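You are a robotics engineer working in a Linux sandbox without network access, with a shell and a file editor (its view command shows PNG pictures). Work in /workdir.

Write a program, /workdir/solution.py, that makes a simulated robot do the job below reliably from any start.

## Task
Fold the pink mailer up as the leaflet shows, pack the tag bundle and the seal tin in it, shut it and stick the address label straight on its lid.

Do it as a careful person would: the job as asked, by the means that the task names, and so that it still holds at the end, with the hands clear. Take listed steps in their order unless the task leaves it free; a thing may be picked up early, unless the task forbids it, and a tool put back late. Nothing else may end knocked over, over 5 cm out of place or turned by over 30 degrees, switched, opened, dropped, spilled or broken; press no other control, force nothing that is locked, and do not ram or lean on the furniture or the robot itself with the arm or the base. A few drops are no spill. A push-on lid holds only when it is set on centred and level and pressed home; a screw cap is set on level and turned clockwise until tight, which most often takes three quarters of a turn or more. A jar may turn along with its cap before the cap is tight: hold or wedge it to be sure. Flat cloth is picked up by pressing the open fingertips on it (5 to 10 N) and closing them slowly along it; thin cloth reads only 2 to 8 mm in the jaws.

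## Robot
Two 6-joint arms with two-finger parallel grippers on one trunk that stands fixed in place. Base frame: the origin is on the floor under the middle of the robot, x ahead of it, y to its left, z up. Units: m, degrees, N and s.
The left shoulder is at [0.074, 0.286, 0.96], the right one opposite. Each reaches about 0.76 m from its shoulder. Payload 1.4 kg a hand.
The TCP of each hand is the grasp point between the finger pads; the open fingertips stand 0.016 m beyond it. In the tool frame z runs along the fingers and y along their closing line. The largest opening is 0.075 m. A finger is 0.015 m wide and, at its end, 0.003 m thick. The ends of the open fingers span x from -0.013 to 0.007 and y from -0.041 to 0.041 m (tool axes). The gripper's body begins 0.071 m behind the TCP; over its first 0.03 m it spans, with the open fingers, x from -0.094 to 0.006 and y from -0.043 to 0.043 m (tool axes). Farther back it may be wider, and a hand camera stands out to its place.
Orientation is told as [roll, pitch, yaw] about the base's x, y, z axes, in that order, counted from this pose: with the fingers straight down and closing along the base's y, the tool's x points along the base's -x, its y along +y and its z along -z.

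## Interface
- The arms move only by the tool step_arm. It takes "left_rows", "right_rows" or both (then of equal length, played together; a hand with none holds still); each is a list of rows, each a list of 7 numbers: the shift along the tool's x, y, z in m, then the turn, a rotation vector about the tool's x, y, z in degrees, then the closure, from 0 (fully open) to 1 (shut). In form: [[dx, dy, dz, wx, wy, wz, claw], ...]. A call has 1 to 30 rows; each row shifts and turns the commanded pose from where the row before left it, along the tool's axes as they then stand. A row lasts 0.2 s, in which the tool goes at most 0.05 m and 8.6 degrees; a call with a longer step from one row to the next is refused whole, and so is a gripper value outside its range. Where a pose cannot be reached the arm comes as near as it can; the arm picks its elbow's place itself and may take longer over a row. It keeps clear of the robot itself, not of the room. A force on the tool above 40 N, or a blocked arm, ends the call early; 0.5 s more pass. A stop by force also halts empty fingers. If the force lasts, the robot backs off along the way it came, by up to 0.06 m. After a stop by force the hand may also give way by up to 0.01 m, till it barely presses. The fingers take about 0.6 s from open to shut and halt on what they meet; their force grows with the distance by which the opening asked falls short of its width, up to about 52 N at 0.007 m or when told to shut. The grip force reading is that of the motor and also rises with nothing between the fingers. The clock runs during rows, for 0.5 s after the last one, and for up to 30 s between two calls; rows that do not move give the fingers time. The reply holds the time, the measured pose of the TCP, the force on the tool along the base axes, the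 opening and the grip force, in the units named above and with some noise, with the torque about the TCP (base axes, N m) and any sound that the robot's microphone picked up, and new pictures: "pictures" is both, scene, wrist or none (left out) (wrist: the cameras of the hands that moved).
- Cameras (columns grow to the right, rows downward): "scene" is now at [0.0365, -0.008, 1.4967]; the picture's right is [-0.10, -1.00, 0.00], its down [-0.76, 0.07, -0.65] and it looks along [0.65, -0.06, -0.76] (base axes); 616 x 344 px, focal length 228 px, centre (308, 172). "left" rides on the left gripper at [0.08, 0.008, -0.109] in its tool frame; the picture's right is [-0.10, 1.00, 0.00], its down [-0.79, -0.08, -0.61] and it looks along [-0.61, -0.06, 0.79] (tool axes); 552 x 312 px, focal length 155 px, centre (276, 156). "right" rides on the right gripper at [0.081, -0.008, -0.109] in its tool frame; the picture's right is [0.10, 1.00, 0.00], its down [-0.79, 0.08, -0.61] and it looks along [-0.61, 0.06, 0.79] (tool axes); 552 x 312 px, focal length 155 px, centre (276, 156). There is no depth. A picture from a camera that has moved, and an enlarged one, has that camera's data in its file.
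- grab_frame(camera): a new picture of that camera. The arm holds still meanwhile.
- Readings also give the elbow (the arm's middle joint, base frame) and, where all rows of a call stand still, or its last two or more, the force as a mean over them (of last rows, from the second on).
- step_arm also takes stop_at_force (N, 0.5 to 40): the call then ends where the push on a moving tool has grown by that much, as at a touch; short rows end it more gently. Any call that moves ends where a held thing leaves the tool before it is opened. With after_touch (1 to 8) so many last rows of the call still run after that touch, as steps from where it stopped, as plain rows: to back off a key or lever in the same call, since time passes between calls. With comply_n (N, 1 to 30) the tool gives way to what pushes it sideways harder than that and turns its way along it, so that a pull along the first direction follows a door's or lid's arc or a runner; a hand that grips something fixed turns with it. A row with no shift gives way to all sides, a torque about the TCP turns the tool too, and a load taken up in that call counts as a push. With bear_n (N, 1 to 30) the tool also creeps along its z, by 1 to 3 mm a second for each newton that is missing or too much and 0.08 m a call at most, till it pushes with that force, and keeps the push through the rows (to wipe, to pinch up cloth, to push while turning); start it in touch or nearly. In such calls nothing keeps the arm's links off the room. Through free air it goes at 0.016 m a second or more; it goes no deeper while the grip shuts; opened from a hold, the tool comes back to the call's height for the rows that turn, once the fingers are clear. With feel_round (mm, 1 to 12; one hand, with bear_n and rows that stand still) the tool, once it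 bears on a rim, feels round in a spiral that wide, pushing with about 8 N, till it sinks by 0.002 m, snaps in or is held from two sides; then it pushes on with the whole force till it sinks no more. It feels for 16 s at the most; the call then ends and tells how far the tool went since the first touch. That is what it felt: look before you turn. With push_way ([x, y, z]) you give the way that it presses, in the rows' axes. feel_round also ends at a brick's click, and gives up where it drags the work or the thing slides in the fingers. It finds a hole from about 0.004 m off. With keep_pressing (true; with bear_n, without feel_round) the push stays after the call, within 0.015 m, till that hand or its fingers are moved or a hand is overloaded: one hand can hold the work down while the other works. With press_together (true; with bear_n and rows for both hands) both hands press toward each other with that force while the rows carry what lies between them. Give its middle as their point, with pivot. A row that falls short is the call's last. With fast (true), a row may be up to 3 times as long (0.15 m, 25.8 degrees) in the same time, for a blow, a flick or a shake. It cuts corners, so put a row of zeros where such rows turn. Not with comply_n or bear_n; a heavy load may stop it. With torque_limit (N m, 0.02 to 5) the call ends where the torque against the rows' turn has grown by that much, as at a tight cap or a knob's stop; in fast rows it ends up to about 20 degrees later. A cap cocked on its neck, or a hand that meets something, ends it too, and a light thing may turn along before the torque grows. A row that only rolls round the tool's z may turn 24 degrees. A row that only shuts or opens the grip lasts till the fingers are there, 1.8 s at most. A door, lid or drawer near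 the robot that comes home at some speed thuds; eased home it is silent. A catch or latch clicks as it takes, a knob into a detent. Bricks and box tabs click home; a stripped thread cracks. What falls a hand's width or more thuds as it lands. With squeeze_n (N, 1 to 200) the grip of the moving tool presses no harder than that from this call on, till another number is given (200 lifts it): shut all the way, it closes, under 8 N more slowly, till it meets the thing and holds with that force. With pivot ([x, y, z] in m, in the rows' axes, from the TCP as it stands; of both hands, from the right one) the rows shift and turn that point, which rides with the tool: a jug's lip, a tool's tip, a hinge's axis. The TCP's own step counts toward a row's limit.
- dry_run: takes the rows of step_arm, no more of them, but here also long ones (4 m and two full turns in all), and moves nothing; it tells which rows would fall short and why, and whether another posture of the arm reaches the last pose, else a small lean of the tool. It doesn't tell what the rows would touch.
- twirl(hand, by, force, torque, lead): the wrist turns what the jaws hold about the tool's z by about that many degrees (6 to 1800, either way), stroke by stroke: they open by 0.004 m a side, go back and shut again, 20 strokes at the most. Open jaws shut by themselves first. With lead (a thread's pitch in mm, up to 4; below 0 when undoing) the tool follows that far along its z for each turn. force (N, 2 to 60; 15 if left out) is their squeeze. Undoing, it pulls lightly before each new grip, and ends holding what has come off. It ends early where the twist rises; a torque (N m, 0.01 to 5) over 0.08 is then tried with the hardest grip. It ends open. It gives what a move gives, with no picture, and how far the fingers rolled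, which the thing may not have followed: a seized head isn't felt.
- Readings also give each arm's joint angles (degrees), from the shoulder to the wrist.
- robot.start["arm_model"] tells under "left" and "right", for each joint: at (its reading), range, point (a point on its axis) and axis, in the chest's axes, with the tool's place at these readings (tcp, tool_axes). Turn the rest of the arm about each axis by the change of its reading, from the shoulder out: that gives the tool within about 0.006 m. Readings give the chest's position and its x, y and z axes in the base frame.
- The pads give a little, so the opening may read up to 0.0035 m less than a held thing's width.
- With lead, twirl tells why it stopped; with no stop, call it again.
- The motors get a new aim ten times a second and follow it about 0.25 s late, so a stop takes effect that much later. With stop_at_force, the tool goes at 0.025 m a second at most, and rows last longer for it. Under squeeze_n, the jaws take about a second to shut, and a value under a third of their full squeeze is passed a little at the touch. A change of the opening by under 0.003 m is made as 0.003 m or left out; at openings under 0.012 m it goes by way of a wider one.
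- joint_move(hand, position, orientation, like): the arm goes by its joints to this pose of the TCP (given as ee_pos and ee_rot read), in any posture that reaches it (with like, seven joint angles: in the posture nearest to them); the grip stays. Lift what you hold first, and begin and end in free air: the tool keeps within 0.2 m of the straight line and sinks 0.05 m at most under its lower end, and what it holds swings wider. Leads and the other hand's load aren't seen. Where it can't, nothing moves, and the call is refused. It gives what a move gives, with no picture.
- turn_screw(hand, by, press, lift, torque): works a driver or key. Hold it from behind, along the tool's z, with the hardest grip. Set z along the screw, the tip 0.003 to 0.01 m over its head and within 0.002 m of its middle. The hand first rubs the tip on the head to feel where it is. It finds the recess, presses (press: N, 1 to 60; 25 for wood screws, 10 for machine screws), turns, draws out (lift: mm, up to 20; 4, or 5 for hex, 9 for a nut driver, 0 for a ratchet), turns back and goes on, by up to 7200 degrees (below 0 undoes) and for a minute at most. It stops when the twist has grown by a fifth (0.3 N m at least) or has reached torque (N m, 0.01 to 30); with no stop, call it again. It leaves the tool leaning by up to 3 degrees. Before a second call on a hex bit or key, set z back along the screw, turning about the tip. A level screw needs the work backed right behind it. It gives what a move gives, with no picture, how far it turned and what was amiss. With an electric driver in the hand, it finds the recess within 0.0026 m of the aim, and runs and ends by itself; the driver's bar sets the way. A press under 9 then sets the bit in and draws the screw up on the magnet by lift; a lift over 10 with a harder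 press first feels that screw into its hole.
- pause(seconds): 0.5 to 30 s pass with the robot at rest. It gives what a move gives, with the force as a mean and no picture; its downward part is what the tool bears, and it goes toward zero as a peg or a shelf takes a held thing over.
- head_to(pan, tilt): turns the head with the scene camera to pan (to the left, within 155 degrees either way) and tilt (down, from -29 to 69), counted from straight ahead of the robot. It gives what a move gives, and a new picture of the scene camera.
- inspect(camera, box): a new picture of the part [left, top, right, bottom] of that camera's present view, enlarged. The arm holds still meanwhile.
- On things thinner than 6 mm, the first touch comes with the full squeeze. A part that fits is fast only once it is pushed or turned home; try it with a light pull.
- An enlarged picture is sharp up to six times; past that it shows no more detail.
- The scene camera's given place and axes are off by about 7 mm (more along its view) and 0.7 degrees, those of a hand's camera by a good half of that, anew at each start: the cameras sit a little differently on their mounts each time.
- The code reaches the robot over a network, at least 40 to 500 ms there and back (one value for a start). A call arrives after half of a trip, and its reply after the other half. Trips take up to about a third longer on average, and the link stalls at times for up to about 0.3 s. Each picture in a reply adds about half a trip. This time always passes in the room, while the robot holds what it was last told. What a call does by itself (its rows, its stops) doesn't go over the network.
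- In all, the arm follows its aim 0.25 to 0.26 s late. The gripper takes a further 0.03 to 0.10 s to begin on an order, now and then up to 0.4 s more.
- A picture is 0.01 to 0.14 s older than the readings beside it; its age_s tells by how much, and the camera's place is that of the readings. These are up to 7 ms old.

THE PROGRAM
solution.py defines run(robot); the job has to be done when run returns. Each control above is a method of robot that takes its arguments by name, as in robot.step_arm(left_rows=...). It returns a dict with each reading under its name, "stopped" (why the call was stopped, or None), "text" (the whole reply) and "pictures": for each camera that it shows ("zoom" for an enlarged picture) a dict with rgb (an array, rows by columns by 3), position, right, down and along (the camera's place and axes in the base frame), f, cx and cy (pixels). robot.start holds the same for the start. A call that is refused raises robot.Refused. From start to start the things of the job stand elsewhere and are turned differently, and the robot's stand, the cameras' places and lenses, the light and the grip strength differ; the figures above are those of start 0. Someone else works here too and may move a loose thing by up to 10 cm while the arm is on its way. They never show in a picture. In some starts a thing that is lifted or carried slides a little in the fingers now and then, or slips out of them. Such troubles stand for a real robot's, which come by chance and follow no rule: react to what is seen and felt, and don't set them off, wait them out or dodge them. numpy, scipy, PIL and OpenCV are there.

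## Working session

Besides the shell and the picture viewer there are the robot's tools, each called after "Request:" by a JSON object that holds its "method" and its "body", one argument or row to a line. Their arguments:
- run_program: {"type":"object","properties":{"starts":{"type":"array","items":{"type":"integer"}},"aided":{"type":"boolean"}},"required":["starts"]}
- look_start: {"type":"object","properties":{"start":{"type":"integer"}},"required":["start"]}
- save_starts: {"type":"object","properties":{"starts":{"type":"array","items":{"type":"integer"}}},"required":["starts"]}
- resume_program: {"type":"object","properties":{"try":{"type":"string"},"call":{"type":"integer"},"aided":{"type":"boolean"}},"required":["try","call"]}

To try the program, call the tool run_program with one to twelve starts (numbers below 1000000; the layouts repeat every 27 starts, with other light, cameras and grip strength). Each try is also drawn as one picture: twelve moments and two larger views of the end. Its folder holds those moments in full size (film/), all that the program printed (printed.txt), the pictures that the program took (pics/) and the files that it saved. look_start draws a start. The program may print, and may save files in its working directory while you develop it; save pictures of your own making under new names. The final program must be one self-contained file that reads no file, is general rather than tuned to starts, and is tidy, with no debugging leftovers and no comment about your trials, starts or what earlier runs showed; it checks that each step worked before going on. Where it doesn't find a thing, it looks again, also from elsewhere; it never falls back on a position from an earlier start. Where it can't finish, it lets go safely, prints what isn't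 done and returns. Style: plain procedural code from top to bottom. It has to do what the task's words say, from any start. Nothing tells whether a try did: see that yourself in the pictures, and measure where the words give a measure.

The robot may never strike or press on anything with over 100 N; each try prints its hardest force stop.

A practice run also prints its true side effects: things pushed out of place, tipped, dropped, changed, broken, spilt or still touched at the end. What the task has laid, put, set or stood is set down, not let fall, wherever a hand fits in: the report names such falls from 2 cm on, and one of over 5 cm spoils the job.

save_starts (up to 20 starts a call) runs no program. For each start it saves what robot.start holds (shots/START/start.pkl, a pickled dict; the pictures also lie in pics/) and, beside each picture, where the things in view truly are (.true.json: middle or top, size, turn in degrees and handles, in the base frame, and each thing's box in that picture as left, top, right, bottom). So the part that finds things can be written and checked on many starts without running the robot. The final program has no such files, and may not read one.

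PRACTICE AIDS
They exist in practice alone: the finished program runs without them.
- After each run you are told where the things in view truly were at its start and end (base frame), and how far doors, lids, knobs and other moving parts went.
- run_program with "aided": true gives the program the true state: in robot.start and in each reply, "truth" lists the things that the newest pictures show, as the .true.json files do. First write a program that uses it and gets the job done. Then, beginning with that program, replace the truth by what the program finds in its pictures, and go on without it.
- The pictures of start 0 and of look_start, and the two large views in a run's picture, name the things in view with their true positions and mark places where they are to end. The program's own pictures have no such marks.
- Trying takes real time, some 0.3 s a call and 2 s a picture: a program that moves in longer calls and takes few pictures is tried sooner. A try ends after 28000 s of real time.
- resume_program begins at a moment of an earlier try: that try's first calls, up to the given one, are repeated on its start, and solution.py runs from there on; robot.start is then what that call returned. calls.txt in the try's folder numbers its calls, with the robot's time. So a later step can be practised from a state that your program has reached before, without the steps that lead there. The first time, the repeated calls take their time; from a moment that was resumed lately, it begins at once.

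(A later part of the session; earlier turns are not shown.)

```bash
cd /workdir; cat src/h_acts.py
```

```text
#= Looking, and trying until it is done
def look(*moved,others=(),tilt=0.01):
    """Fit the mailer to a new picture. The creases named may have any angle."""
    guess=S['box']; others=[*others,*S.pop('maybe',())]; cam=snapshot(*middle_of(guess,S['head'])); box,quality=estimate([guess,*others],cam,moved,tilt)
    log_if(quality['share']<0.65,'poor look %.2f'%quality['share'],true_text(box))
    if quality['share']<0.65 and all(map(is_parked,HANDS)):
        near=box if quality['share']>0.5 else find_mailer(guess,snapshot()); cam=snapshot(*middle_of(near,S['head']))
        others+=[level(box)]+([] if S['locked'] else [tipped(level(guess),angle,back=angle) for angle in (15,30,45,60)])
        box,quality=max([(box,quality),estimate([near,*others],cam,moved,3)],key=lambda option:likeness(option[0],cam))
    S['box']=box if tilt>1 or tilt_of(box)>8 else level(box); S['seen']=quality['share']>0.5
    log_look(cam,[guess,*others],moved,tilt,quality)
def check_mailer():
    """Look past the arms, whether the mailer still lies where it did."""
    before=S['box']; look()
    if S['seen'] and not lies_near(before,0.015,7): raise RuntimeError('the mailer has moved')
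    S['box']=before
def is_parked(hand): return np.linalg.norm(S[hand]['goal'][0]-parked(hand)[0])<0.001
def put_back(hand):
    """Set what the hand carries down where it was taken."""
    stance=S[hand]['load']; S[hand]['load']=None; tip,R=S[hand]['goal']
    go(hand,(np.maximum(tip,(stance[0]+0.08)*Z-[1,1,0]),R,1)); travel(hand,lifted_by(stance,0.08,1),0.05); go(hand,lifted_by(stance,0.001,1),step=0.01,hold=1); go(hand,stance,hold=3)
def let_go():
    """Take both hands off whatever they touch, and park them."""
    for hand in sorted(HANDS,key=lambda hand:S[hand]['grip'] is not None):
        if is_parked(hand): continue
        for _ in range(3):
            try:
                go(hand,(None,None,None))
                if S[hand]['load']: put_back(hand)
                if S[hand]['grip'] or opening(hand)>0.003: go(hand,(None,None,closure(opening(hand)+0.018)),hold=3,squeeze_n=200)
                S[hand]['grip']=None; tip,R=S[hand]['goal']; ways=[tip+0.05*unit(lift*Z-R[:,2]) for lift in (0,0.7,2)]
                go(hand,(cheapest([(trouble(hand,end,R,1,around(hand)),end) for end in ways])[1],R,None),squeeze_n=200); park(hand); break
            except RuntimeError as snag: print('While letting go, %s.'%snag)
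def insist(what,done,action,*arguments,moved=(),tries=4):
    """Act, step back and look, until it is done."""
    for _ in range(tries):
        if done(): return
        log('==',what)
        try: action(*arguments); park()
        except RuntimeError as snag: print('While trying to %s, %s.'%(what,snag)); log('SNAG',snag); let_go()
        look(*moved)
    if not done(): raise RuntimeError('could not '+what)
def bent(name,least): return lambda:S['seen'] and S['box'][name]>least
#= Holding the mailer
def fingertips(claw):
    half=CORNERS/[1,2,1]; apart=Y*(0.0015+0.0375*(1-claw))
    return np.r_[half+apart,half-apart]
def best_stance(hand,tips,axes,claw,things,extra=0):
    fine=reachable(hand,tips,axes)>2; tips,axes,extra=tips[fine],axes[fine],np.broadcast_to(extra,fine.shape)[fine]
    if not fine.any(): return np.inf,None
    cost=trouble(hand,tips,axes,claw,thinned(things),0.022)+shortfall(reachable(hand,tips-0.04*axes[:,:,2],axes),6)+extra+1+axes[:,2,2]; k=cost.argmin()
    return cost[k],(tips[k],axes[k],claw)
def plan_press(hand,points,things,tilts=(0,18,32,45)):
    """The shut fingertips set on one of these points."""
    axes=leanings(tilts,8); lowest=(CORNERS@axes[:,2].T).min(0)[:,None]*Z
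    return cheapest([best_stance(hand,point-lowest,axes,1,things,rank/5) for rank,point in enumerate(points)])
def plan_hold(hand,spots,things):
    """The fingertips set on the flat card; wide apart if there is room, so that it cannot turn."""
    box=S['box']; axes=np.array([turn(Z,a)@turn(Y,lean)@DOWN for a in range(0,360,15) for lean in range(-45,46,15)])
    lowest=(fingertips(0.1)@axes[:,2].T).min(0)[:,None]*Z; span=np.abs(axes[:,:,1]@box['R'])*35; points=[spot(box,'base',x,y,0.75) for x,y in spots]
    cost,shut=plan_press(hand,points,things)
    return cheapest([(cost+15,shut)]+[best_stance(hand,points[k]-lowest,axes,0.1,things,k/5+99*((abs(y)+span[:,1]>44)|(abs(x)+span[:,0]>195))) for k,(x,y) in enumerate(spots)])
def hover(hand,stance,height=0.008):
    above=(stance[0]+height*Z,*stance[1:3]); travel(hand,drawn_back(above,0.035)); go(hand,above); settle(hand,2)
def hold(hand,stance,force=15,height=0.008):
    hover(hand,stance,height); go(hand,[(*stance,-Z*force*k/3) for k in range(4)],step=0.008)
    log_lag(hand,'hold')
def plan_prop(hand,xs,angle,things):
    """Open jaws with one fingertip on the base and the other against the back wall."""
    box=dict(S['box'],back=angle); normal=frames(box)['back'][0][:,2]; line=STANCES[:,:,1]@box['R']; line*=np.sign(line[:,2:]); options=[]
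    fine=(line[:,2]>0.34)&(line[:,2]<0.6)&(line[:,1]>0.6); axes,line=STANCES[fine],line[fine]@box['R'].T; backward=box['R'][:,1]
    for rank,x in enumerate(xs):
        tips=spot(box,'base',x,0,0.75)-(fingertips(0)@axes[:,2].T).min(0)[:,None]*Z
        tips+=((spot(box,'back',0,56,0.75)-tips)@normal-(normal@axes@fingertips(0).T).min(1))[:,None]*backward/(backward@normal)
        beyond=np.abs((tips+0.039*line-box['p'])@box['R'][:,0])>0.072
        room=np.minimum(gap(hand,tips,axes,0,card(box,branch('lid'))),gap(hand,tips-line*0.0375*0.45,axes,0.45,card(S['box'],branch('back')))+0.004)
        options.append(best_stance(hand,tips,axes,0,things,rank/5+99*beyond+shortfall(room,0.012)))
    return cheapest(options)
def narrowed(stance,claw):
    """A stance of open jaws, closed so that the lower finger stays where it is."""
    tip,R=stance[:2]
    return tip-R[:,1]*np.sign(R[2,1])*0.0375*claw,R,claw
def gripping(box,grip,claw=1):
    """The stance of a grip, which is a panel's name and the jaws' place and axes on that panel."""
    R,p=frames(box)[grip[0]]
    return p+R@grip[1],R@grip[2],claw
def grip_at(box,name,stance):
    R,p=frames(box)[name]
    return name,(stance[0]-p)@R,R.T@stance[1]
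def wall_grip(x,lean,roll): return 'front',np.array([x/1000,-0.088,0]),turn(X,90)@turn(Y,lean)@turn(Z,roll)@DOWN
def entry_of(box,grip,**angles):
    """Open jaws before and astride a panel, set as if its crease had this angle."""
    stance=gripping(box,grip)[0],gripping(dict(box,**angles),grip)[1],0.45
    return [drawn_back(stance,0.05),stance]
def wall_entry(grip): return entry_of(S['box'],grip,front=max(S['box']['front'],70))
def plan_grip(hand,xs,states,things,leans=(15,25,35,45)):
    """A grip on the front wall that can follow the mailer through these states."""
    near=np.r_[raised(card(S['box'],all_but('front'))),S['room']]; things=thinned(things); options=[]
    for rank,x in enumerate(xs):
        for lean,roll in [(lean,roll) for lean in leans for roll in (0,180)]:
            grip=wall_grip(x,-SIDE[hand]*lean,roll); cost=3*worst(hand,wall_entry(grip),near,0.018)+worst(hand,[gripping(state,grip) for state in states],things,0.022)
            options.append((cost+rank/5+abs(lean)/60,grip))
    return cheapest(options)
def plan_side_grip(hand,states,things):
    """A grip on this hand's locked side wall that can follow the mailer through these states."""
    near=np.r_[raised(card(S['box'],all_but(*side_parts(hand)))),S['room']]; things=thinned(things); options=[]
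    for y,lean,roll in [(y,lean,roll) for y in (0,-15) for lean in (10,20,30,40) for roll in (90,-90)]:
        grip='base',np.array([-83.4*SIDE[hand],y,32])/1000,turn(X,lean)@turn(Z,roll)@DOWN
        options.append((3*worst(hand,wall_entry(grip),near,0.018)+worst(hand,[gripping(state,grip) for state in states],things,0.022)+lean/60-y/30,grip))
    return cheapest(options)
def check_grip(hand):
    if opening(hand)<0.0004: raise RuntimeError('the %s jaws are empty'%hand)
def take(hand,grip,entry):
    travel(hand,entry[0]); go(hand,entry[1]); settle(hand)
    S[hand]['grip']=grip; go(hand,(None,None,1),hold=2); log('grip',hand,grip[0],grip[1],'opening',opening(hand))
    check_grip(hand)
def grip_wall(hand,grip): take(hand,grip,wall_entry(grip))
def carry(hand,states,force=0,hold=1):
    """Take the gripped mailer through these states, bearing down with force."""
    go(hand,[(*gripping(state,S[hand]['grip']),-force*Z) for state in states],step=0.012,swing=4,hold=hold); S['box']=dict(states[-1]); check_grip(hand)
def release(hand):
    go(hand,(None,None,1)); go(hand,(None,None,0.3),hold=2); S[hand]['grip']=None; back_off(hand,0.055)
#= Bending a crease with a fingertip
def springs_back_to(angle): return max(0,0.6*(angle-12))
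def crease_moment(name,rest,angle):
    """About the moment in N m that bends a crease from rest to this angle."""
    return np.ptp(PANELS[name]['outline']@PANELS[name]['axis'])*np.clip((angle-rest)/(12+rest/1.5),0,1)
def standoff(point,axes,normal,balls):
    """How far from a panel the fingertip is when it touches, and how much sooner the wedge does."""
    faces=WEDGE[:,:3]@np.swapaxes(axes,-1,-2); rate=(faces@normal+1e-9)[...,None]; crossing=(WEDGE[:,3:]-faces@(balls[:,:3]-point).T)/rate
    leave=np.where(rate>0,crossing,np.inf).min(-2); hit=leave>np.where(rate<0,crossing,-np.inf).max(-2); own=(normal@axes@CORNERS.T).max(-1)
    return own+CARD/2,np.maximum(0,np.where(hit,leave,0).max(-1)-own)
def off_panel(tip,normal): return np.maximum(tip-0.012*normal,[-1,-1,DESK+0.008])
def smoothest(hand,stations):
    """One stance from each station, so that the sum of costs and joint travel is least."""
    angles=[joints(hand,tips,axes)*[1,1,1,1,1,0.7] for tips,axes,*_ in stations]; total=stations[0][2]; links_back=[]
    for before,after,station in zip(angles,angles[1:],stations[1:]):
        step=total+cdist(after,before,'sqeuclidean')/30**2; links_back.append(step.argmin(1)); total=step.min(1)+station[2]
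    picks=[total.argmin()]
    for link in links_back[::-1]: picks.insert(0,link[picks[0]])
    return total.min(),picks
def plan_push(hand,crease,spots,states,moments,leave_at,side=1,things=NOTHING):
    """A fingertip's way that pushes one of the spots, which may wander in y, through these states."""
    still=[n for n in NAMES if np.allclose(card(states[0],[n]),card(states[-1],[n]))]; moving=[card(state,all_but(*still)) for state in states]
    things=thinned(np.r_[raised(card(states[0],still)),S['room'],things]); options=[]
    for rank,(name,x,ys) in enumerate(spots):
        stations=[]
        for k,(state,own) in enumerate(zip(states,moving)):
            y=ys(state) if callable(ys) else ys; lever=np.linalg.norm(np.cross([x/1000,y/1000,0]-PANELS[crease]['hinge'],PANELS[crease]['axis']))
            point,normal=spot(state,name,x,y),side*frames(state)[name][0][:,2]; axes=STANCES[reachable(hand,point,STANCES)>1]
            if not len(axes): break
            near,sooner=standoff(point,axes,normal,own); tips=point-normal*(near+sooner)[:,None]
            cost=trouble(hand,tips,axes,1,things)+shortfall(gap(hand,tips,axes,1,own,False),0.02)+(sooner/0.007)**2+shortfall(tips[:,2]-DESK,0.006)+1-axes[:,:,2]@unit([0.3,-0.4*SIDE[hand],-1])
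            if k in (0,leave_at): cost+=trouble(hand,off_panel(tips,normal)-0.045*axes[:,:,2],axes,1,np.r_[things,own],0.012)
            stations.append((tips,axes,cost,normal,lever))
        else:
            cost,picks=smoothest(hand,stations); options.append((cost/len(states)+rank/8,[(s[0][i],s[1][i],*s[3:]) for s,i in zip(stations,picks)]))
    cost,line=cheapest(options)
    if line is None: raise RuntimeError('the %s hand cannot reach the %s'%(hand,spots[0][0]))
    way=[(tip,R,1,normal*moment/lever) for (tip,R,normal,lever),moment in zip(line,moments)]
    def away(tip,R,normal,_): return [drawn_back((off_panel(tip,normal),R,1),far) for far in (0,0.045)]
    easing=[(*way[k][:3],way[k][3]*max(0,k-leave_at-1)/(len(way)-leave_at)/2) for k in range(len(way)-2,leave_at-1,-1)]
    return cost,dict(enter=away(*line[0])[::-1],way=way,leave=easing+away(*line[leave_at]),swept=raised(np.concatenate(moving)))
def bending(box,name,angle):
    """The mailer while one crease is pushed to an angle; the lid gives way when it passes the push on."""
    give=np.interp(angle,[60,100,150],[15,4,-8]) if 'wing' in name else 6*(name=='back')
    return dict(box,lid=box['lid']+give*ramp(angle-box[name],0,20),**{name:angle}) if give else dict(box,**{name:angle})
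def plan_fold(hand,box,name,spots,top,things=NOTHING):
    angles=np.linspace(box[name],top,max(3,int((top-box[name])/18)+2)); leave_at=max(0,np.sum(angles<springs_back_to(top)-5)-1)
    return plan_push(hand,name,spots,[bending(box,name,a) for a in angles],[crease_moment(name,box[name],a) for a in angles],leave_at,1,things)
def taken_by(hand,plan): return np.r_[sweep(hand,plan['way']+plan['leave']),plan['swept'],S['room']]
def enter(hand,plan):
    travel(hand,plan['enter'][0]); go(hand,plan['enter'][1]); settle(hand)
def lean_in(hand,most=4):
    """Push harder, by at most so many newtons, while the fingertip stays behind its aim."""
    push=S[hand]['push']; give=np.radians(np.sum((unit(push)@jacobian(hand,S[hand]['q']))**2/STIFFNESS)); more=0
    for _ in range(3):
        behind=lag(hand)@unit(push)
        if behind<0.002 or more>=most: break
        more=min(most,more+behind/give); go(hand,(None,None,None,push+more*unit(push)),hold=1)
def bend(hand,plan,most=4):
    go(hand,plan['way'],step=0.012,hold=1); lean_in(hand,most); wait(5); log_lag(hand,'bend'); log_peek(); go(hand,plan['leave'],step=0.015)
def follow(hand,way,most):
    """Go through the stances two at a time, pushing toward where the fingertip should be."""
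    more=np.zeros(3)
    for k in range(0,len(way),2):
        go(hand,[(*stance[:3],stance[3]+more) for stance in way[k:k+2]],step=0.01); J=jacobian(hand,S[hand]['q'])
        more=more+0.7*np.linalg.solve(np.radians(J/STIFFNESS@J.T)+0.002*np.eye(3),lag(hand)); more*=min(1,most/np.linalg.norm(more))
```

```bash
cd /workdir; cat src/i_fold.py | head -c 29000
```

```text
#= Getting ready
def survey():
    """Find the feeder, the desk's edge and the free room."""
    cam=S['head']=snapshot(); rough=locate('label',cam,(0.55,-0.2,FEEDER_TOP),0.3)
    S['label']=locate('label',snapshot(rough['p'],0.13),rough['p'],0.02); S['edge']=front_edge(cam); map_desk(cam)
    log_survey(cam)
    if S['label']['score']<0.9: raise RuntimeError('cannot see the label')
def measure():
    """Learn the flaws of the arms and cameras from views of the flat blank."""
    for _ in range(3):
        rest_head(S['box']); before=S['box']; views=[]
        for hand in HANDS:
            for stance in sorted(viewpoints(hand,spot(before,'base',0,40),10),key=lambda stance:joints(hand,*stance[:2])[5]): travel(hand,stance,0.05); views.append(hand_view(hand))
            park(hand)
        look()
        if np.linalg.norm(S['box']['p']-before['p'])>0.004: continue
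        flaws,S['box'],count=flaws_from(views,before); log_flaws(views,before,flaws,count)
        if count>=6 and rest_head(S['box']): break
    else: raise RuntimeError('could not measure the arms against the mailer')
    for hand in HANDS: S[hand]['flaws']=flaws[hand]
    survey(); look()
def get_ready():
    """Clear the view, find the mailer, and measure on it where both arms see it well."""
    S['box']=dict(lying_at(0.45,0.1,-90),**dict.fromkeys(CREASES,0)); S['head flaw']=(np.zeros(6),Z); park()
    S['reply']=S['robot'].head_to(pan=0,tilt=58); S['head']=snapshot(); S['box']=find_mailer(S['box'],S['head']); survey(); measure()
    if np.linalg.norm(spot(S['box'],'base',0,40)-shoulder('right'))>0.7:
        goal=edge_station(); insist('slide the blank nearer',lambda:off_goal(goal)[0]<4,nudge,goal,tries=10); measure()
#= Sliding the mailer on the desk
def planar(points): return points[...,0]+1j*points[...,1]
def footprint():
    """The rim of the flat or the folded mailer, its outward directions, and points all over it."""
    if S['locked']: return planar(BORDER[OWNER==0]),planar(OUTWARD[OWNER==0]),planar(POINTS['base'])
    return planar(BORDER),planar(OUTWARD),planar(np.concatenate(list(POINTS.values())))
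def shoves():
    """Pushes on the mailer's rim, each with the pole that it turns the mailer about, and how far."""
    point,outward,solid=footprint(); centre=solid.mean(); radius=np.abs(solid-centre).mean()
    free=np.abs((point+0.016*outward)[:,None]-solid).min(1)>0.0148
    if S['locked']: free&=np.abs(point[:,None]-planar(PANELS['base']['outline'])).min(1)>0.014
    choices=np.broadcast_arrays(point[free][1::3,None,None],outward[free][1::3,None,None],np.radians([-16,0,16])[:,None],np.array([0.007,0.014,0.026,0.045,0.07,0.1]))
    point,outward,slant,length=(a.ravel() for a in choices); force=-outward*np.exp(1j*slant)
    spin=(np.conj(point-centre)*force).imag/radius**2+1e-6; pole=centre+1j*force/spin
    return point,outward,pole,np.sign(spin)*length/np.abs(point-pole)
def misplacement(place,facing,goal,rim):
    """How far the mailer is from a goal (place, facing, slack), 1 being near, and how tight it lies."""
    rim=place[...,None]+facing[...,None]*rim; tight=np.maximum(0,0.025-space(rim)).max(-1); off=(place-goal[0])/goal[1]; slack=goal[2]
    if S['locked']: tight=tight+np.maximum(0,S['edge'][1]+0.005-(rim/planar(S['edge'][0])).real).max(-1)
    return np.sqrt((off.real/slack[0])**2+(off.imag/slack[1])**2+(np.angle(facing/goal[1])/slack[2])**2)+tight*200,tight
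def edge_station():
    """Where the blank's front wall juts over the desk's edge and its sides lie free."""
    inward=planar(S['edge'][0]); places=inward*(S['edge'][1]+0.06+1j*np.arange(0.11,0.26,0.01))
    tight=np.maximum(0,0.035-space(places[:,None]-1j*inward*planar(BORDER))).max(1)
    return places[np.argmin(tight*5+np.abs(places.imag-0.13))],-1j*inward,(0.025,0.008,0.07)
def off_goal(goal): return misplacement(planar(S['box']['p']),planar(S['box']['R'][:,0]),goal,footprint()[0])
def plan_stroke(hand,points,things):
    """The shut fingertips' way through these points."""
    axes=leanings((0,22,42),6); lowest=(CORNERS@axes[:,2].T).min(0)[:,None]*Z
    costs=np.max([trouble(hand,point-lowest,axes,1,things) for point in (points[0],points[0]+0.04*Z,points[-1])],0)/2+1-axes[:,2,2]**2; k=costs.argmin()
    return costs[k],(hand,points-lowest[k],axes[k])
def stroke(hand,tips,R,most=4):
    down=0*Z if S['locked'] else -Z; end=tips[-1]-(0.014 if S['locked'] else 0.006)*unit(tips[-1]-tips[-2]); way=[(b,R,1,1.5*unit(b-a)+2*down) for a,b in zip(tips,tips[1:])]
    travel(hand,(tips[0]+0.04*Z,R,1)); go(hand,(tips[0]+0.006*Z,R,1)); settle(hand)
    go(hand,[(tips[0],R,1,down*k/2) for k in range(5)],step=0.003); follow(hand,way[:1]+way+way[-1:]*4,most)
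    log_lag(hand,'nudge')
    go(hand,[(end,R,1,down),(end+0.04*Z,R,1)])
def under_board(box): return 0 if S['locked'] else on_board(card(box)[:,:3],-0.004).sum()
def swing_clear():
    """Pin the blank under a finger, and turn it about that to draw it out from under the board."""
    box=S['box']; pivot=spot(box,'base',95,0,0.75)
    def swung(angle): return dict(box,p=pivot+turn(Z,angle)@(box['p']-pivot),R=turn(Z,angle)@box['R'])
    angle=3+min(range(0,22,3),key=lambda angle:under_board(swung(angle))); states=[swung(part) for part in np.linspace(0,angle,6)]
    points=np.array([spot(box,'base',-185,66,-0.75)]+[spot(state,'base',-185,55,-0.75) for state in states])
    pushing=affordable(plan_stroke('left',points,thinned(S['room'])),'swing the blank clear')
    hold('right',affordable(plan_press('right',[pivot],np.r_[sweep('left',[(tip,pushing[2],1) for tip in pushing[1]]),S['room']]),'pin the blank'),22)
    stroke(*pushing,8); back_off('right'); S['maybe']=[box]; S['box']=states[-1]
def nudge(goal):
    """Push the mailer once by its rim, looking two pushes ahead."""
    if under_board(S['box'])>6: return swing_clear()
    box=S['box']; place,facing=planar(box['p']),planar(box['R'][:,0]); now,tight=off_goal(goal); height,wide=(0.044,0.008) if S['locked'] else (0,0)
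    point,outward,pole,angle=shoves(); rim=np.unique(point)[::2]; spin=np.exp(1j*angle); shift=pole*(1-spin); room=thinned(S['room']); options=[]
    places,facings=place+facing*shift,facing*spin; after,tighter=misplacement(places,facings,goal,rim)
    first=np.argsort(after+1000*np.maximum(0,tighter-max(tight,0.01)))[:200]; onward=places[first,None]+facings[first,None]*shift,facings[first,None]*spin
    second=np.argsort(misplacement(*onward,goal,rim[:1])[0],1)[:,:40]; later=misplacement(*(np.take_along_axis(a,second,1) for a in onward),goal,rim)[0].min(1)
    for i,cost in sorted(zip(first,np.minimum(after[first],0.75*later+0.25*after[first]+0.3)),key=lambda pair:pair[1]):
        if cost>cheapest(options)[0]: break
        line=place+facing*np.r_[point[i]+(0.014+2*wide)*outward[i],pole[i]+(point[i]+(0.004+wide/2)*outward[i]-pole[i])*np.exp(1j*angle[i]*np.linspace(0,1,5))]
        points=np.c_[line.real,line.imag,np.full(6,DESK+height)]
        if space(line).min()<0.012 or inside_edge(points).min()<0.012: continue
        more,pushing=cheapest([plan_stroke(hand,points,room) for hand in HANDS])
        if more<4: options.append((cost+more,(i,pushing)))
    i,pushing=affordable(cheapest(options),'push the mailer',np.inf if options else 0)
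    log('nudge',pushing[0],'now %.1f'%now,np.round(point[i]*1000),'to',np.round(places[i]*1000),np.degrees(np.angle(facings[i])).round())
    stroke(*pushing); box.update(lying_at(places[i].real,places[i].imag,np.degrees(np.angle(facings[i]))))
#= Raising the back and the front wall
def over_edge(flat,tilt): return tipped(flat,-tilt,-inside_edge(flat['p']))
def see_tilted(flat):
    """Where the blank that is tilted over the desk's edge would lie if it were level, and its tilt."""
    cam=snapshot(*middle_of(flat,S['head'])); rough=max(range(0,36,2),key=lambda tilt:likeness(over_edge(flat,tilt),cam))
    def make(x): return over_edge(slid(flat,*x[:3]),x[3]),cam
    fits=[fit(make,[0,0,0,rough+more],[0.01,0.01,4,8],(16,12,8,5,3))[0] for more in (-4,0,4)]; x=max(fits,key=lambda x:likeness(*make(x)))
    log('tilted',x*[1e3,1e3,1,1]); log_picture(cam,'seesaw',make(x)[0])
    return slid(flat,*x[:3]),x[3]
def seesaw(flat,stance):
    """Press the jutting front wall down, on an arc round the desk's edge, until the lid has risen."""
    lever=-inside_edge(stance[0]); angle=16; hover('right',stance,0.006); go('right',stance,step=0.003)
    for _ in range(4):
        inward,down=direction(angle)*[-lever,lever]+[lever,0]
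        go('right',(stance[0]+(inward+0.15*down)*S['edge'][0]-down*Z,stance[1],1,-1.5*Z),step=0.003,hold=2); flat,tilt=see_tilted(flat)
        log_lag('right','seesaw')
        if tilt>=17: return flat,tilt
        angle+=min(8,21-tilt)
    raise RuntimeError('the blank did not tilt over the edge')
def wing_grip(slant): return 'left wing',np.array([-0.098,0.182,0]),turn(Z,slant)@turn(Y,-90)@turn(Z,90)@DOWN
def wing_states(flat,tilt,goal,bend,top):
    """The blank held by its wing: drawn from the edge to its goal, and with its back wall raised."""
    flat=dict(flat,**{'left wing':bend}); goal=dict(flat,p=goal['p'],R=goal['R']); path=[on_the_way(flat,goal,share) for share in (0,0.3,0.6,1)]
    drawn=[tipped(state,-angle,-min(0.113,inside_edge(state['p']))) for state,angle in zip(path,np.linspace(tilt,13,4))]
    return drawn,[dict(goal,back=angle) for angle in np.linspace(20,top,4)]
def on_the_way(a,b,share): return dict(b,**dict(zip('pR',between((a['p'],a['R']),(b['p'],b['R']),share))))
def plan_wing(flat,tilt):
    room=thinned(S['room']); options=[]
    for goal in [station(0.39,0.13,yaw) for yaw in (-80,-90,-68)]:
        tight=400*crowding(goal)
        for slant,bend,top in [(slant,bend,top) for slant in (0,8,16,26) for bend in (20,26,33) for top in (75,65,55)]:
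            grip=wing_grip(slant); drawn,arc=wing_states(flat,tilt,goal,bend,top); entry=entry_of(over_edge(flat,tilt),grip,**{'left wing':bend})
            cost=worst('left',entry+[gripping(state,grip) for state in drawn+arc],room)+tight+bend/15+(75-top)/5
            options.append((cost,(grip,entry,drawn,arc)))
    return cheapest(options)
def lift_lid():
    """Tilt the blank over the desk's edge, pinch a wing, draw it back and lift the lid by that."""
    goal=edge_station(); insist("slide the blank to the desk's edge",lambda:off_goal(goal)[0]<1.3,nudge,goal,tries=14)
    flat=S['box']; entry=affordable(plan_wing(flat,20),'pinch the wing')[1]
    things=np.r_[sweep('left',entry),raised(card(over_edge(flat,21))),S['room']]; inside=1000*inside_edge(flat['p'])
    points=[spot(flat,'base',x,max(-103,-inside-lever),0.75) for lever in (36,30,24) for x in (20,50,-30)]
    pressing=affordable(plan_press('right',points,things,(0,18,32,40,48,55)),'tilt the blank',40)
    flat,tilt=seesaw(flat,pressing); grip,entry,drawn,arc=affordable(plan_wing(flat,tilt),'pinch the wing'); S['box']=over_edge(flat,tilt)
    take('left',grip,entry); log_peek(); go('right',(pressing[0]+0.008*Z,pressing[1],1),step=0.004); back_off('right'); park('right')
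    carry('left',drawn+arc[:1]); look(others=[flat],tilt=3); seen=level(S['box'])
    arc=[dict(state,p=seen['p'],R=seen['R']) for state in arc]; grip=S['left']['grip']=grip_at(arc[0],'left wing',S['left']['goal'])
    things=np.concatenate([sweep('left',[gripping(state,grip) for state in arc]),S['room']]+[raised(card(state)) for state in arc])
    hold('right',affordable(plan_hold('right',[(50,-15),(70,-25),(110,-15)],things),'hold the blank'),height=0.015)
    carry('left',arc[1:],hold=20); log_peek(); carry('left',[dict(arc[0],back=springs_back_to(arc[-1]['back'])+4)]); release('left'); back_off('right')
def bend_back(spots,top):
    """Hold the blank down and push its back wall over to this angle, by the lid."""
    box=S['box']; box.update({'left wing':0,'back':box['back']+min(0,box['lid'])*0.7,'lid':max(0,box['lid'])}); low=dict(box,back=max(18,box['back']-6))
    top+=np.clip(springs_back_to(top)+3-box['back'],0,7)*(box['back']>72); things=np.r_[taken_by('left',plan_fold('left',low,'back',spots,top)[1]),raised(card(box))]
    holding=affordable(plan_hold('right',[(60,-25),(110,-15),(130,0),(150,0),(170,0)],things),'hold the mailer')
    plan=affordable(plan_fold('left',low,'back',spots,top,sweep('right',[holding])),'bend the back wall over',40)
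    hold('right',holding,20); enter('left',plan); bend('left',plan,1.5 if top<135 else 3); box['back']=springs_back_to(top); back_off('right')
def toward_hinge(box):
    """Far out on the lid while the push is level; near its crease, to spare that, once it is downward."""
    return np.interp(box['back'],[108,142],[208,120])
def crowding(box):
    """By how much the mailer, or the left hand that is to raise its lid, is too near to other things."""
    balls=card(box); low=balls[balls[:,2]<BOARD_TOP+0.005]; apart=cdist(np.r_[balls[:,:3],[spot(box,'base',-190,170,90)]],S['room'][:,:3])-S['room'][:,3]
    return max(0,0.03-space(planar(low)).min(),0.02-apart.min(),(0.11-apart[-1].min())/2*(box['back']<66))
def station(x,y,yaw,**angles):
    """The mailer at a place near (x, y) that leaves it on the desk and clear of other things."""
    states=[dict(S['box'],**lying_at(max(x+dx,S['edge'][1]+0.07),y+dy,yaw),**angles) for dx in (0,-0.015,-0.03,-0.045) for dy in np.arange(-0.05,0.12,0.01)]
    return min(states,key=lambda state:5*crowding(state)+np.hypot(*(state['p'][:2]-[x,y])))
def home(): return station(0.39,0.13,-80)
def lies_near(goal,reach,swing): return np.linalg.norm(S['box']['p']-goal['p'])<reach and abs(wrapped(heading(S['box']['R'])-heading(goal['R'])))<swing
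def shift_to(goal):
    """Take the open mailer by its front wall as far toward the goal as one grip allows."""
    rest=S['box']['front']; box=dict(S['box'],front=max(rest,80)); goal=dict(box,p=goal['p'],R=goal['R']); options=[]
    for share in (1,0.6,0.35):
        states=[on_the_way(box,goal,part) for part in np.linspace(0,share,5)]
        for hand in HANDS:
            cost,grip=plan_grip(hand,[-25,25],states,S['room'],(-15,0,15,35)); options.append((cost+(1-share)*8,(hand,grip,states)))
    hand,grip,states=affordable(cheapest(options),'move the mailer',40); grip_wall(hand,grip)
    carry(hand,[dict(state,p=state['p']+0.004*Z) for state in states]+states[-1:]); release(hand); S['box']['front']=rest
def bring_to(goal,reach=0.04,swing=11):
    if S['box']['front']>30: insist('move the mailer into place',lambda:lies_near(goal,reach,swing),shift_to,goal)
def at_home(action,*arguments):
    bring_to(station(0.395,0.14,-86)); action(*arguments)
def tip_onto_lid():
    flat=S['box']; top=flat['back']-8; states=[flat]+[tipped(flat,tilt,back=top) for tilt in np.linspace(0,top,5)[1:]]
    plan=affordable(plan_push('left','back',[('lid',x,y) for y in (190,160) for x in (-40,0)],states,[0,0.03,0.03,0.03,0.25],4,-1),'tip the mailer')
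    enter('left',plan); S['maybe']=[flat]; S['box']=states[-1]
    go('left',plan['way'][:-1],step=0.015); go('left',plan['way'][-1:],step=0.004); go('left',plan['leave'],step=0.015); park()
    look('back',others=[tipped(flat,top+more,back=top+more) for more in (-8,8)],tilt=5)
def raise_front():
    """Tip the mailer onto its lid, pinch the front wall, and keep that upright while setting it down."""
    if tilt_of(S['box'])<20: tip_onto_lid()
    now=S['box']; flat=level(now); options=[]
    if tilt_of(now)<20: S['box']=flat; raise RuntimeError('the mailer did not stay tipped')
    S['box']=flat; goal=home(); S['box']=now
    _,y,z=(spot(now,'front',0,-113.3)-flat['p'])@flat['R']*1000; tilt=np.arcsin(np.clip((z-57)/112,0,1))
    def over(box,grip,y,z,claw): return spot(box,'base',grip[0],y,z),box['R']@turn(Y,grip[1])@turn(Z,grip[2])@DOWN,claw
    path=[on_the_way(flat,goal,share) for share in (0.2,0.6,0.9,1)]
    for grip in [(x,lean,roll) for x in (45,-45) for lean in (0,15,30,45) for roll in (0,180)]:
        way=[over(flat,grip,y+13,z+25,0.3),over(flat,grip,y+13,z-28,0.3),over(flat,grip,y+13,z-28,1)]
        way+=[over(box,grip,56-112*np.cos(t),112*np.sin(t)+29,1) for box,t in zip(path,np.linspace(tilt,0,4))]+[over(goal,grip,-56,29,0.3),over(goal,grip,-62,85,0.3)]
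        options.append((worst('right',way,around('right'))+grip[1]/60+(grip[0]<0)/2,(grip,way)))
    grip,way=affordable(cheapest(options),'pinch the front wall')
    travel('right',way[0]); go('right',way[1]); settle('right'); S['right']['grip']=grip; go('right',way[2],hold=2); log('opening',opening('right')); log_peek()
    go('right',way[3:7],step=0.012,hold=20); log_peek(); go('right',way[7],hold=2); S['right']['grip']=None; go('right',way[8]); S['box']=dict(goal,front=48)
#= The ears
def fold_back_ear(hand):
    box=S['box']; s=-SIDE[hand]; name=hand+' back ear'; other=OTHER[hand]; held=dict(box,back=min(box['back'],73)); spots=[(name,s*120,75)]
    things=np.r_[taken_by(hand,plan_fold(hand,held,name,spots,148)[1]),raised(card(held,all_but('back',*branch('lid'))))]
    prop=affordable(plan_prop(other,[-s*10,-s*30,-s*50],80,things),'prop the back wall',45)
    plan=affordable(plan_fold(hand,held,name,spots,148,sweep(other,[prop])),'fold the '+name)
    hold(other,narrowed(prop,0.45),14); go(other,[(*narrowed(prop,claw),-14*Z) for claw in np.linspace(0.45,0,5)[1:]]); S['box']=held
    enter(hand,plan); bend(hand,plan); held[name]=86; park(hand)
    go(other,(*narrowed(prop,0.45),-5*Z)); back_off(other)
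def fold_front_ear(hand):
    box=S['box']; s=-SIDE[hand]; name=hand+' front ear'; other=OTHER[hand]; held=dict(box,front=80); spots=[(name,s*120,-85)]
    things=np.r_[taken_by(hand,plan_fold(hand,held,name,spots,142)[1]),raised(card(box,branch('back')))]
    grip=affordable(plan_grip(other,[s*20,-s*25,-s*40],[held,dict(box,front=90)],things),'hold the front wall')
    plan=affordable(plan_fold(hand,held,name,spots,142,sweep(other,[gripping(held,grip)])),'fold the '+name)
    grip_wall(other,grip); carry(other,[held],12); enter(hand,plan); bend(hand,plan); S['box'][name]=86; park(hand)
    release(other); S['box']['front']=max(box['front'],55)
def plan_ear_grip(hand,upright,things):
    """A grip on a back ear by which the back wall can be kept upright."""
    name=hand+' back ear'; box=S['box']; near=np.r_[raised(card(box,all_but(name))),S['room']]; things=thinned(things); options=[]
    for lean,roll in [(lean,roll) for lean in (25,32,39,46,53) for roll in (90,-90)]:
        grip=grip_at(upright,name,(spot(upright,name,-112*SIDE[hand],84),upright['R']@turn(X,lean)@turn(Z,roll)@DOWN))
        options.append((2*worst(hand,entry_of(box,grip,back=84),near,0.018)+worst(hand,[gripping(upright,grip)],things)+lean/60,grip))
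    return cheapest(options)
def lean_lid_back():
    """Bend the lid away from the tray, so that its wings cannot catch the rising sides."""
    box=S['box']; upright=dict(box,back=90); states=[dict(upright,lid=angle) for angle in np.linspace(box['lid']+8,-54,5)]; options=[]
    for hand,other in OTHER.items():
        cost,grip=plan_ear_grip(other,upright,np.r_[raised(card(states[0],all_but(other+' back ear'))),S['room']])
        spots=[('lid',-SIDE[hand]*x,y) for y in (205,180) for x in (55,25)]
        more,plan=plan_push(hand,'lid',spots,states,[0,0.1,0.16,0.16,0.16],1,-1,sweep(other,[gripping(upright,grip)])); options.append((cost+more,(hand,other,grip,plan)))
    hand,other,grip,plan=affordable(cheapest(options),'lean the lid back',40)
    take(other,grip,entry_of(box,grip,back=84)); carry(other,[upright],5); carry(other,[upright],14)
    enter(hand,plan); bend(hand,plan,1.5); S['box'].update(back=86,lid=-22); park(hand); release(other)
#= The side walls
def direction(angle): return np.array([np.cos(np.radians(angle)),np.sin(np.radians(angle))])
def straddle(box,s,upper,lean,width,push,y=-11):
    """Jaws across side s, given by the upper or inner fingertip's (x, z) and their width in mm."""
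    middle=upper+direction(-lean)*width/2
    return spot(box,'base',s*middle[0],y,middle[1]),box['R']@turn(Y,s*lean)@turn(X,29)@turn(Z,90)@DOWN,closure(width/1000),box['R']@[s*push[0],0,push[1]]
def raising(box,s,k):
    """The k-th of seven stances that lift a side from underneath."""
    angle,out,width=((14,38,0),(26,38,0),(40,38,0),(52,36,0),(64,30,30),(77,24,45),(90,20,45))[k]; normal=direction(angle+90)
    return straddle(box,s,[85.8,0]+direction(angle)*(63+out)-normal*3,55,width,normal*1.9,np.interp(angle,[14,52],[-30,-11]))
def rolling(box,s):
    """One finger stays outside the wall while the other rolls the lining over the ears."""
    way=[]
    for angle in (115,140,165,190):
        normal=direction(angle+90); way.append(straddle(box,s,[85.8,58.7]+direction(angle)*24-normal,55,45,np.minimum(normal*6,[-2,9])))
    return way
def locking(box,s):
    """Crease the rim, take the lining down inside, and pinch and rock it until its tabs click."""
    stations=[(53,53,20,(-2,-14)),(35,36,34,(0,-5)),(15,31,44,(0,-2)),(-4,28,48,(0,-1)),(-4,14,49,(0,0)),(-4,0,50,(0,0)),(3,7,50,(0,0)),(8,7,50,(0,0)),(8,0,50,(0,-2)),(0,0,50,(0,-2))]; way=[]
    for lean,ajar,depth,push in stations:
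        upper=[80.4,59]-depth*direction(90-ajar); way.append(straddle(box,s,upper,lean,max(5,(87-upper[0])/direction(lean)[0])+8*(lean>50),push))
    return way
def lifted(box):
    """The mailer held up for a finger to get under a side: only its front, while it is limp."""
    return dict(box,p=box['p']+0.04*Z) if S['locked'] else tipped(box,22,front=68)
def side_ways(hand,start,end):
    """The mailer's states and the hand's stances, from under the side to half way up."""
    s=-SIDE[hand]; states=[dict(on_the_way(start,end,share),front=88 if S['locked'] else 78) for share in (0,0.1,0.4,0.7,1)]
    way=[raising(state,s,k) for k,state in enumerate(states)]; tip,R=way[0][:2]
    return states,[(tip+start['R']@[s*x,0,z],R,1) for x,z in ((0.032,0.03),(0.032,-0.012),(0,-0.012),(0,0))],way
def side_station(hand):
    """Where to lift the mailer for a finger to get under a side, and where to close that side."""
    s=-SIDE[hand]; room=thinned(S['room']); options=[]
    for y,yaw in [(y,yaw) for y in (0.15,0.17,0.2,0.23) for yaw in (-90,-82,-98)]:
        end=dict(station(0.385,y,yaw,**{hand+' wall':50}),front=90,**{hand+' wall':S['box'][hand+' wall']}); cost=worst(hand,[raising(end,s,k) for k in (3,5,6)]+rolling(end,s)+locking(end,s),room)+abs(yaw+90)/20+abs(y-0.15)*20
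        for aside,up in [(aside,up) for aside in (0,0.04,0.08) for up in (0,0.04,0.08)[:3 if S['locked'] else 1]]:
            start=dict(end,p=end['p']+[0,-SIDE[hand]*aside,up]); _,entry,way=side_ways(hand,start,end)
            options.append((cost+worst(hand,entry+way,room)+10*(aside+up),(start,end)))
    return affordable(cheapest(options),'close the %s side'%hand)
def raise_side(hand,start,end):
    """Lift the gripped mailer, get a finger under its side and bend that up while setting it down."""
    s=-SIDE[hand]; other=OTHER[hand]; box=S['box']; states,entry,way=side_ways(hand,start,end)
    if S['locked']: carry(other,[dict(box,p=box['p']+0.02*Z),lifted(start)])
    else: carry(other,[dict(box,front=80),dict(start,front=80),tipped(start,12,front=68),lifted(start)])
    log_peek(); travel(hand,entry[0]); go(hand,entry[1:],step=0.012); carry(other,states[:1],0 if S['locked'] else 6)
    move({hand:way,other:[(*gripping(state,S[other]['grip']),-6*Z*(state['p'][2]<DESK+0.002)) for state in states]},step=0.012); carry(other,[end],14)
    follow(hand,[raising(end,s,5),raising(end,s,6)],3); go(hand,[raising(end,s,k)[:3] for k in (5,4,3,2)]); S['box'][hand+' wall']=50; back_off(hand)
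def push_upright(hand):
    box=S['box']; states=[dict(box,back=angle) for angle in np.linspace(box['back']-5,98,3)]
    plan=affordable(plan_push(hand,'back',[('lid',-SIDE[hand]*65,y) for y in (165,145,200)],states,[0,0.04,0.08],0,things=around(hand)),'push the back wall upright')
    enter(hand,plan); go(hand,plan['way'],step=0.012,hold=15); log_peek(); go(hand,plan['leave']); box['back']=85
def meeting(box,hand):
    """The way from outside a half raised side to where its lining lies over the ears."""
    s=-SIDE[hand]
    if box[hand+' rim']+box[hand+' lining']>40: way=[straddle(box,s,np.array([x,26])-70*direction(-55),55,70,(push,0)) for x,push in ((135,0),(105,-1),(88,-2))]+rolling(box,s)[2:]
    else: way=[raising(box,s,k) for k in range(int(np.clip(box[hand+' wall']/13-1.7,0,4)),7)]+rolling(box,s)
    return [drawn_back(way[0],0.05),way[0][:3]],way[1:]
def lock_side(hand):
    """Roll the lining over the ears and rock it until its tabs click into the base."""
    box=S['box']; S['heard']=''; entry,way=meeting(box,hand); travel(hand,entry[0]); go(hand,entry[1]); settle(hand); follow(hand,way,3); log_peek()
    way=locking(box,-SIDE[hand]); rock=[(way[6:8],0.025,2),(way[8],0.025,3),(way[9],0.025,2)]
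    lay=[(way[0],0.008,12),(way[1:4],0.008,1),(way[4:6],0.002,3),*rock,*rock]; rise=[([stance[:3] for stance in way[4:0:-1]],0.008,0)]
    for part,step,rest in lay+2*(rise+lay):
        if 'click' in S['heard']: break
        go(hand,part,step=step,hold=rest)
        if rest==12: log_peek()
    log('heard',S['heard']); go(hand,(None,None,None),hold=2); log_peek(); go(hand,(None,None,closure(opening(hand)+0.02)),hold=3); back_off(hand,0.07)
    box.update(dict.fromkeys(side_parts(hand),90),front=88,back=88)
def stays_closed(hand):
    """Whether a side that no hand holds stands closed; if its tabs are out, it springs open."""
    parts=side_parts(hand); sprung=dict(S['box'],**dict(zip(parts,(50,42,60,80,80))),front=88 if S['locked'] else 52)
    look(*parts[:3],others=[sprung]); wall,rim,lining=(S['box'][n] for n in parts[:3])
    return wall>80 and wall+rim+lining>255
def close_side(hand):
    s=-SIDE[hand]; other=OTHER[hand]; wall=hand+' wall'; start,end=side_station(hand); states=side_ways(hand,start,end)[0]
    things=np.r_[sweep(hand,[raising(end,s,4)]+rolling(end,s)+locking(end,s)),S['room']]
    states=[lifted(start)]+states+[end]
    grip_wall(other,affordable(plan_side_grip(other,states,things) if S['locked'] else plan_grip(other,[-s*20,-s*30,-s*40],states,things),'hold the mailer',40))
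    if S['box'][wall]<25: raise_side(hand,start,end)
    else: carry(other,[dict(S['box'],front=85),dict(end,front=85),end]); carry(other,[end],14)
    park(hand); look(wall)
    if S['box'][wall]<25: raise RuntimeError('the side slipped off the finger')
    if not S['locked']: push_upright(hand)
    lock_side(hand); park(hand); release(other); park(other)
    if 'click' in S['heard'] or stays_closed(hand):
        S['box'].update(dict.fromkeys(side_parts(hand),90),front=88,back=88); S['locked']|={'front','back',*side_parts(hand)}
def fold_up():
    step('ready',get_ready)
    step('back',insist,'lift the lid',bent('back',17),lift_lid,moved=['back'])
    step('half',insist,'raise the back wall',bent('back',42),bend_back,[('tuck',-55,235),('lid',-68,212)],108,moved=['back'])
    step('front',insist,'raise the front wall',bent('front',30),raise_front,moved=['front','back'])
    step('over',insist,'stand the back wall up',bent('back',84),at_home,bend_back,[('lid',-66,toward_hinge)],152,moved=['back','lid'])
    for hand in ('right','left'): step('b'+hand,insist,'fold the %s back ear'%hand,bent(hand+' back ear',58),at_home,fold_back_ear,hand,moved=[hand+' back ear'])
    step('lean',insist,'lean the lid back',lambda:S['box']['lid']<-9,at_home,lean_lid_back,moved=['back','lid'])
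    for hand in ('right','left'): step('f'+hand,insist,'fold the %s front ear'%hand,bent(hand+' front ear',58),at_home,fold_front_ear,hand,moved=['front',hand+' front ear'])
    for hand in HANDS: step('s'+hand,insist,'close the %s side'%hand,lambda:hand+' wall' in S['locked'],close_side,hand,moved=side_parts(hand)[:3])
```

```bash
cd /workdir; cat src/i_fold.py | tail -c +29001; cat src/e_plan.py
```

```text
#= Keeping clear
# The hand in tool axes from the fingertip: a wedge of fingers, a block, and balls behind it.
FINGER=np.array([(x,3+0.3*d,-d) for d in (0,15,35,60,85) for x in (6,0.5-0.49*d,-5-0.98*d)])/1000
BODY=np.array([(x,y,-d) for x in (6,-27,-60,-94) for y in (-43,0,43) for d in (87,117)])/1000
BALLS=np.array([(-44,0,-130),(-44,0,-160),(85,0,-133),(50,0,-150),(15,0,-155),(-44,0,-182)])/1000
RADII=np.array([33,36,25,16,18]+[40]*8)/1000
WEDGE=np.array([(1,0,0,6),(-1,0,0.98,5),(0,1,0.3,3),(0,-1,0.3,3),(0,0,1,0),(0,0,-1,87)])/[1,1,1,1000]
CORNERS=np.array([(x,y,0) for x in (-5,6) for y in (-3,3)])/1000
NOTHING=np.zeros((0,4))
def carried(points,tip,R): return tip[...,None,:]+points@np.swapaxes(R,-1,-2)
def arm_balls(hand,tip,R):
    q=np.radians(joints(hand,tip,R)); upper,_,pitch=np.moveaxis(np.cumsum(q[...,1:4],-1),-1,0)[...,None]
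    out=np.stack([np.cos(q[...,0]),np.sin(q[...,0]),0*q[...,0]],-1); near=carried(BALLS,tip,R); centre=near[...,-1,:]
    elbow=shoulder(hand)+out*(0.02+0.264*np.sin(upper))+Z*0.264*np.cos(upper); wrist=centre-0.074*(out*np.cos(pitch)-Z*np.sin(pitch))
    motor=centre+0.045*(out*np.sin(pitch)+Z*np.cos(pitch))
    return thick(np.concatenate([near,motor[...,None,:],np.linspace(wrist,elbow,6,axis=-2)],-2),RADII)
def shape(hand,tip,R,claw):
    finger=FINGER+[0,0.0375*(1-claw),0]
    return np.concatenate([thick(carried(np.r_[finger,finger*[1,-1,1],BODY],tip,R)),arm_balls(hand,tip,R)],-2)
def gap(hand,tip,R,claw,things,fingers=True):
    """The distance from the hand and forearm, in one or many poses, to the nearest thing."""
    x,y,z=np.moveaxis((things[:,:3]-tip[...,None,:])@R*1000,-1,0); y=np.abs(y); beside=y-37.5*(1-claw)
    near=np.max([x-6,-94-x,y-43,z+87,-117-z],0)
    if fingers: near=np.minimum(near,np.max([x-6,(0.98*z-5-x)/1.4,-beside,(beside-3+0.3*z)/1.04,z,-z-87],0))
    balls=arm_balls(hand,tip,R); apart=cdist(balls[...,:3].reshape(-1,3),things[:,:3]).reshape(*balls.shape[:-1],-1)
    return (np.minimum(near/1000,(apart-RADII[:,None]).min(-2))-things[:,3]).min(-1,initial=1)
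def headroom(hand,tip,R,claw):
    """The distance to the robot's own mounting plate, and of all but the fingertips to the desk."""
    balls=shape(hand,tip,R,claw); x,_,z,radius=np.moveaxis(balls,-1,0); at_tip=np.linalg.norm(balls[...,:3]-tip[...,None,:],axis=-1)<0.065
    ahead,above=x-0.164,np.abs(z-0.825)-0.05; plate=np.hypot(np.maximum(ahead,0),np.maximum(above,0))+np.minimum(np.maximum(ahead,above),0)-radius
    return np.minimum((z-radius+at_tip).min(-1)-DESK+0.012*(tip[...,2]<DESK),plate.min(-1))
def thinned(things): return things[np.unique(np.round(things/0.012),axis=0,return_index=True)[1]]
def sweep(hand,stances):
    """The room that an arm takes up in these stances; the robot keeps widest of the wrist."""
    balls=np.concatenate([shape(hand,*s[:3]) for s in stances]); balls[:,3]+=np.where(balls[:,3]==RADII[-1],0.024,0.01)
    return balls
def around(hand):
    """The other hand and the things on the desk."""
    other=OTHER[hand]
    return np.r_[sweep(other,[(*S[other]['goal'],S[other]['claw'])]),S['room']]
def shortfall(value,wish): return np.maximum(0,1-value/wish)**2*10
def trouble(hand,tip,R,claw,things,wish=0.02):
    """What a stance costs: nothing if it is well within reach and clear of all."""
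    return shortfall(reachable(hand,tip,R),12)+3*shortfall(headroom(hand,tip,R,claw),0.02)+shortfall(gap(hand,tip,R,claw,things),wish)
def worst(hand,stances,things,wish=0.02):
    tips,axes,claws=map(np.array,zip(*[s[:3] for s in stances]))
    return max(trouble(hand,tips[claws==c],axes[claws==c],c,things,wish).max() for c in set(claws))
def cheapest(options): return min(options,key=lambda option:option[0],default=(np.inf,None))
def affordable(option,what,limit=25):
    log(what,'cost %.1f'%option[0])
    if option[0]>limit: raise RuntimeError('found no room to '+what)
    return option[1]
def leanings(tilts,rolls):
    """Tool axes that lean from straight down by these angles, to all sides and rolled all round."""
    sides=[(tilt,side) for tilt in tilts for side in np.linspace(0,360,max(1,round(tilt*0.45)),endpoint=False)]
    return np.array([rotation(tilt*turn(Z,side)[:,0])@turn(Z,roll)@DOWN for tilt,side in sides for roll in np.arange(rolls)*360/rolls])
STANCES=leanings((0,13,26,39,52,65,75),18)
def route(hand,tip,R,claw,margin):
    """Stances that lead by the joints to this one, keeping the margin except where an end lies closer."""
    things=np.r_[card(S['box']),around(hand)]; first,last=joints(hand,*S[hand]['goal']),joints(hand,tip,R); chance=np.random.default_rng(0)
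    def room(q):
        pose=tip_pose(hand,q)
        return min(gap(hand,*pose,claw,things),headroom(hand,*pose,claw),pose[0][2]-DESK)
    def apart(a,b): return np.abs((b-a)*[1,1,1,0.5,0.4,0.25]).max()
    ends=[(q,room(q)) for q in (first,last)]
    def clear(q,k): return room(q)>min(margin,*(near+0.002*(1-k/400)*apart(q,end) for end,near in ends))-0.004-k*2e-5
    def free(way,k):
        steps=np.concatenate([np.linspace(a,b,int(apart(a,b)/2.5)+3)[1:-1] for a,b in zip(way,way[1:])])
        return all(clear(q,k) for q in chance.permutation(steps))
    if free([first,last],0): return [(tip,R,claw)]
    for k in range(450):
        scatter=0.6+k/250; shares=([0.5],[0.05,0.95],[0.2],[0.8],[0.2,0.8])[k%5]
        stops=[np.clip(first+share*(last-first)+scatter*chance.normal([0,-8,-8,10,0,0],[12,10,12,15,12,10]),LOW+3,HIGH-3) for share in shares]
        if all(clear(q,k) and reachable(hand,*tip_pose(hand,q))>2 for q in stops) and free([first,*stops,last],k):
            log_if(k>100,'route',k)
            return [(*tip_pose(hand,q),claw) for q in stops]+[(tip,R,claw)]
    raise RuntimeError('found no free way for the %s hand'%hand)
def go(hand,way,**options): move({hand:way},**options)
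def travel(hand,stance,margin=0.025): go(hand,route(hand,*stance[:3],margin),by_joints=True)
def drawn_back(stance,distance): return stance[0]-distance*stance[1][:,2],*stance[1:3]
def lifted_by(stance,height,claw=None): return stance[0]+height*Z,stance[1],claw or stance[2]
def back_off(hand,distance=0.045):
    stance=(*S[hand]['goal'],None); go(hand,[stance,drawn_back(stance,distance)])
def parked(hand): return np.array([0.27,0.48*SIDE[hand],1.0]),turn(Z,25*SIDE[hand])@turn(Y,-10)@DOWN,1
def park(*hands):
    for hand in hands or HANDS:
        if np.linalg.norm(S[hand]['goal'][0]-parked(hand)[0])>0.001: travel(hand,parked(hand))
```

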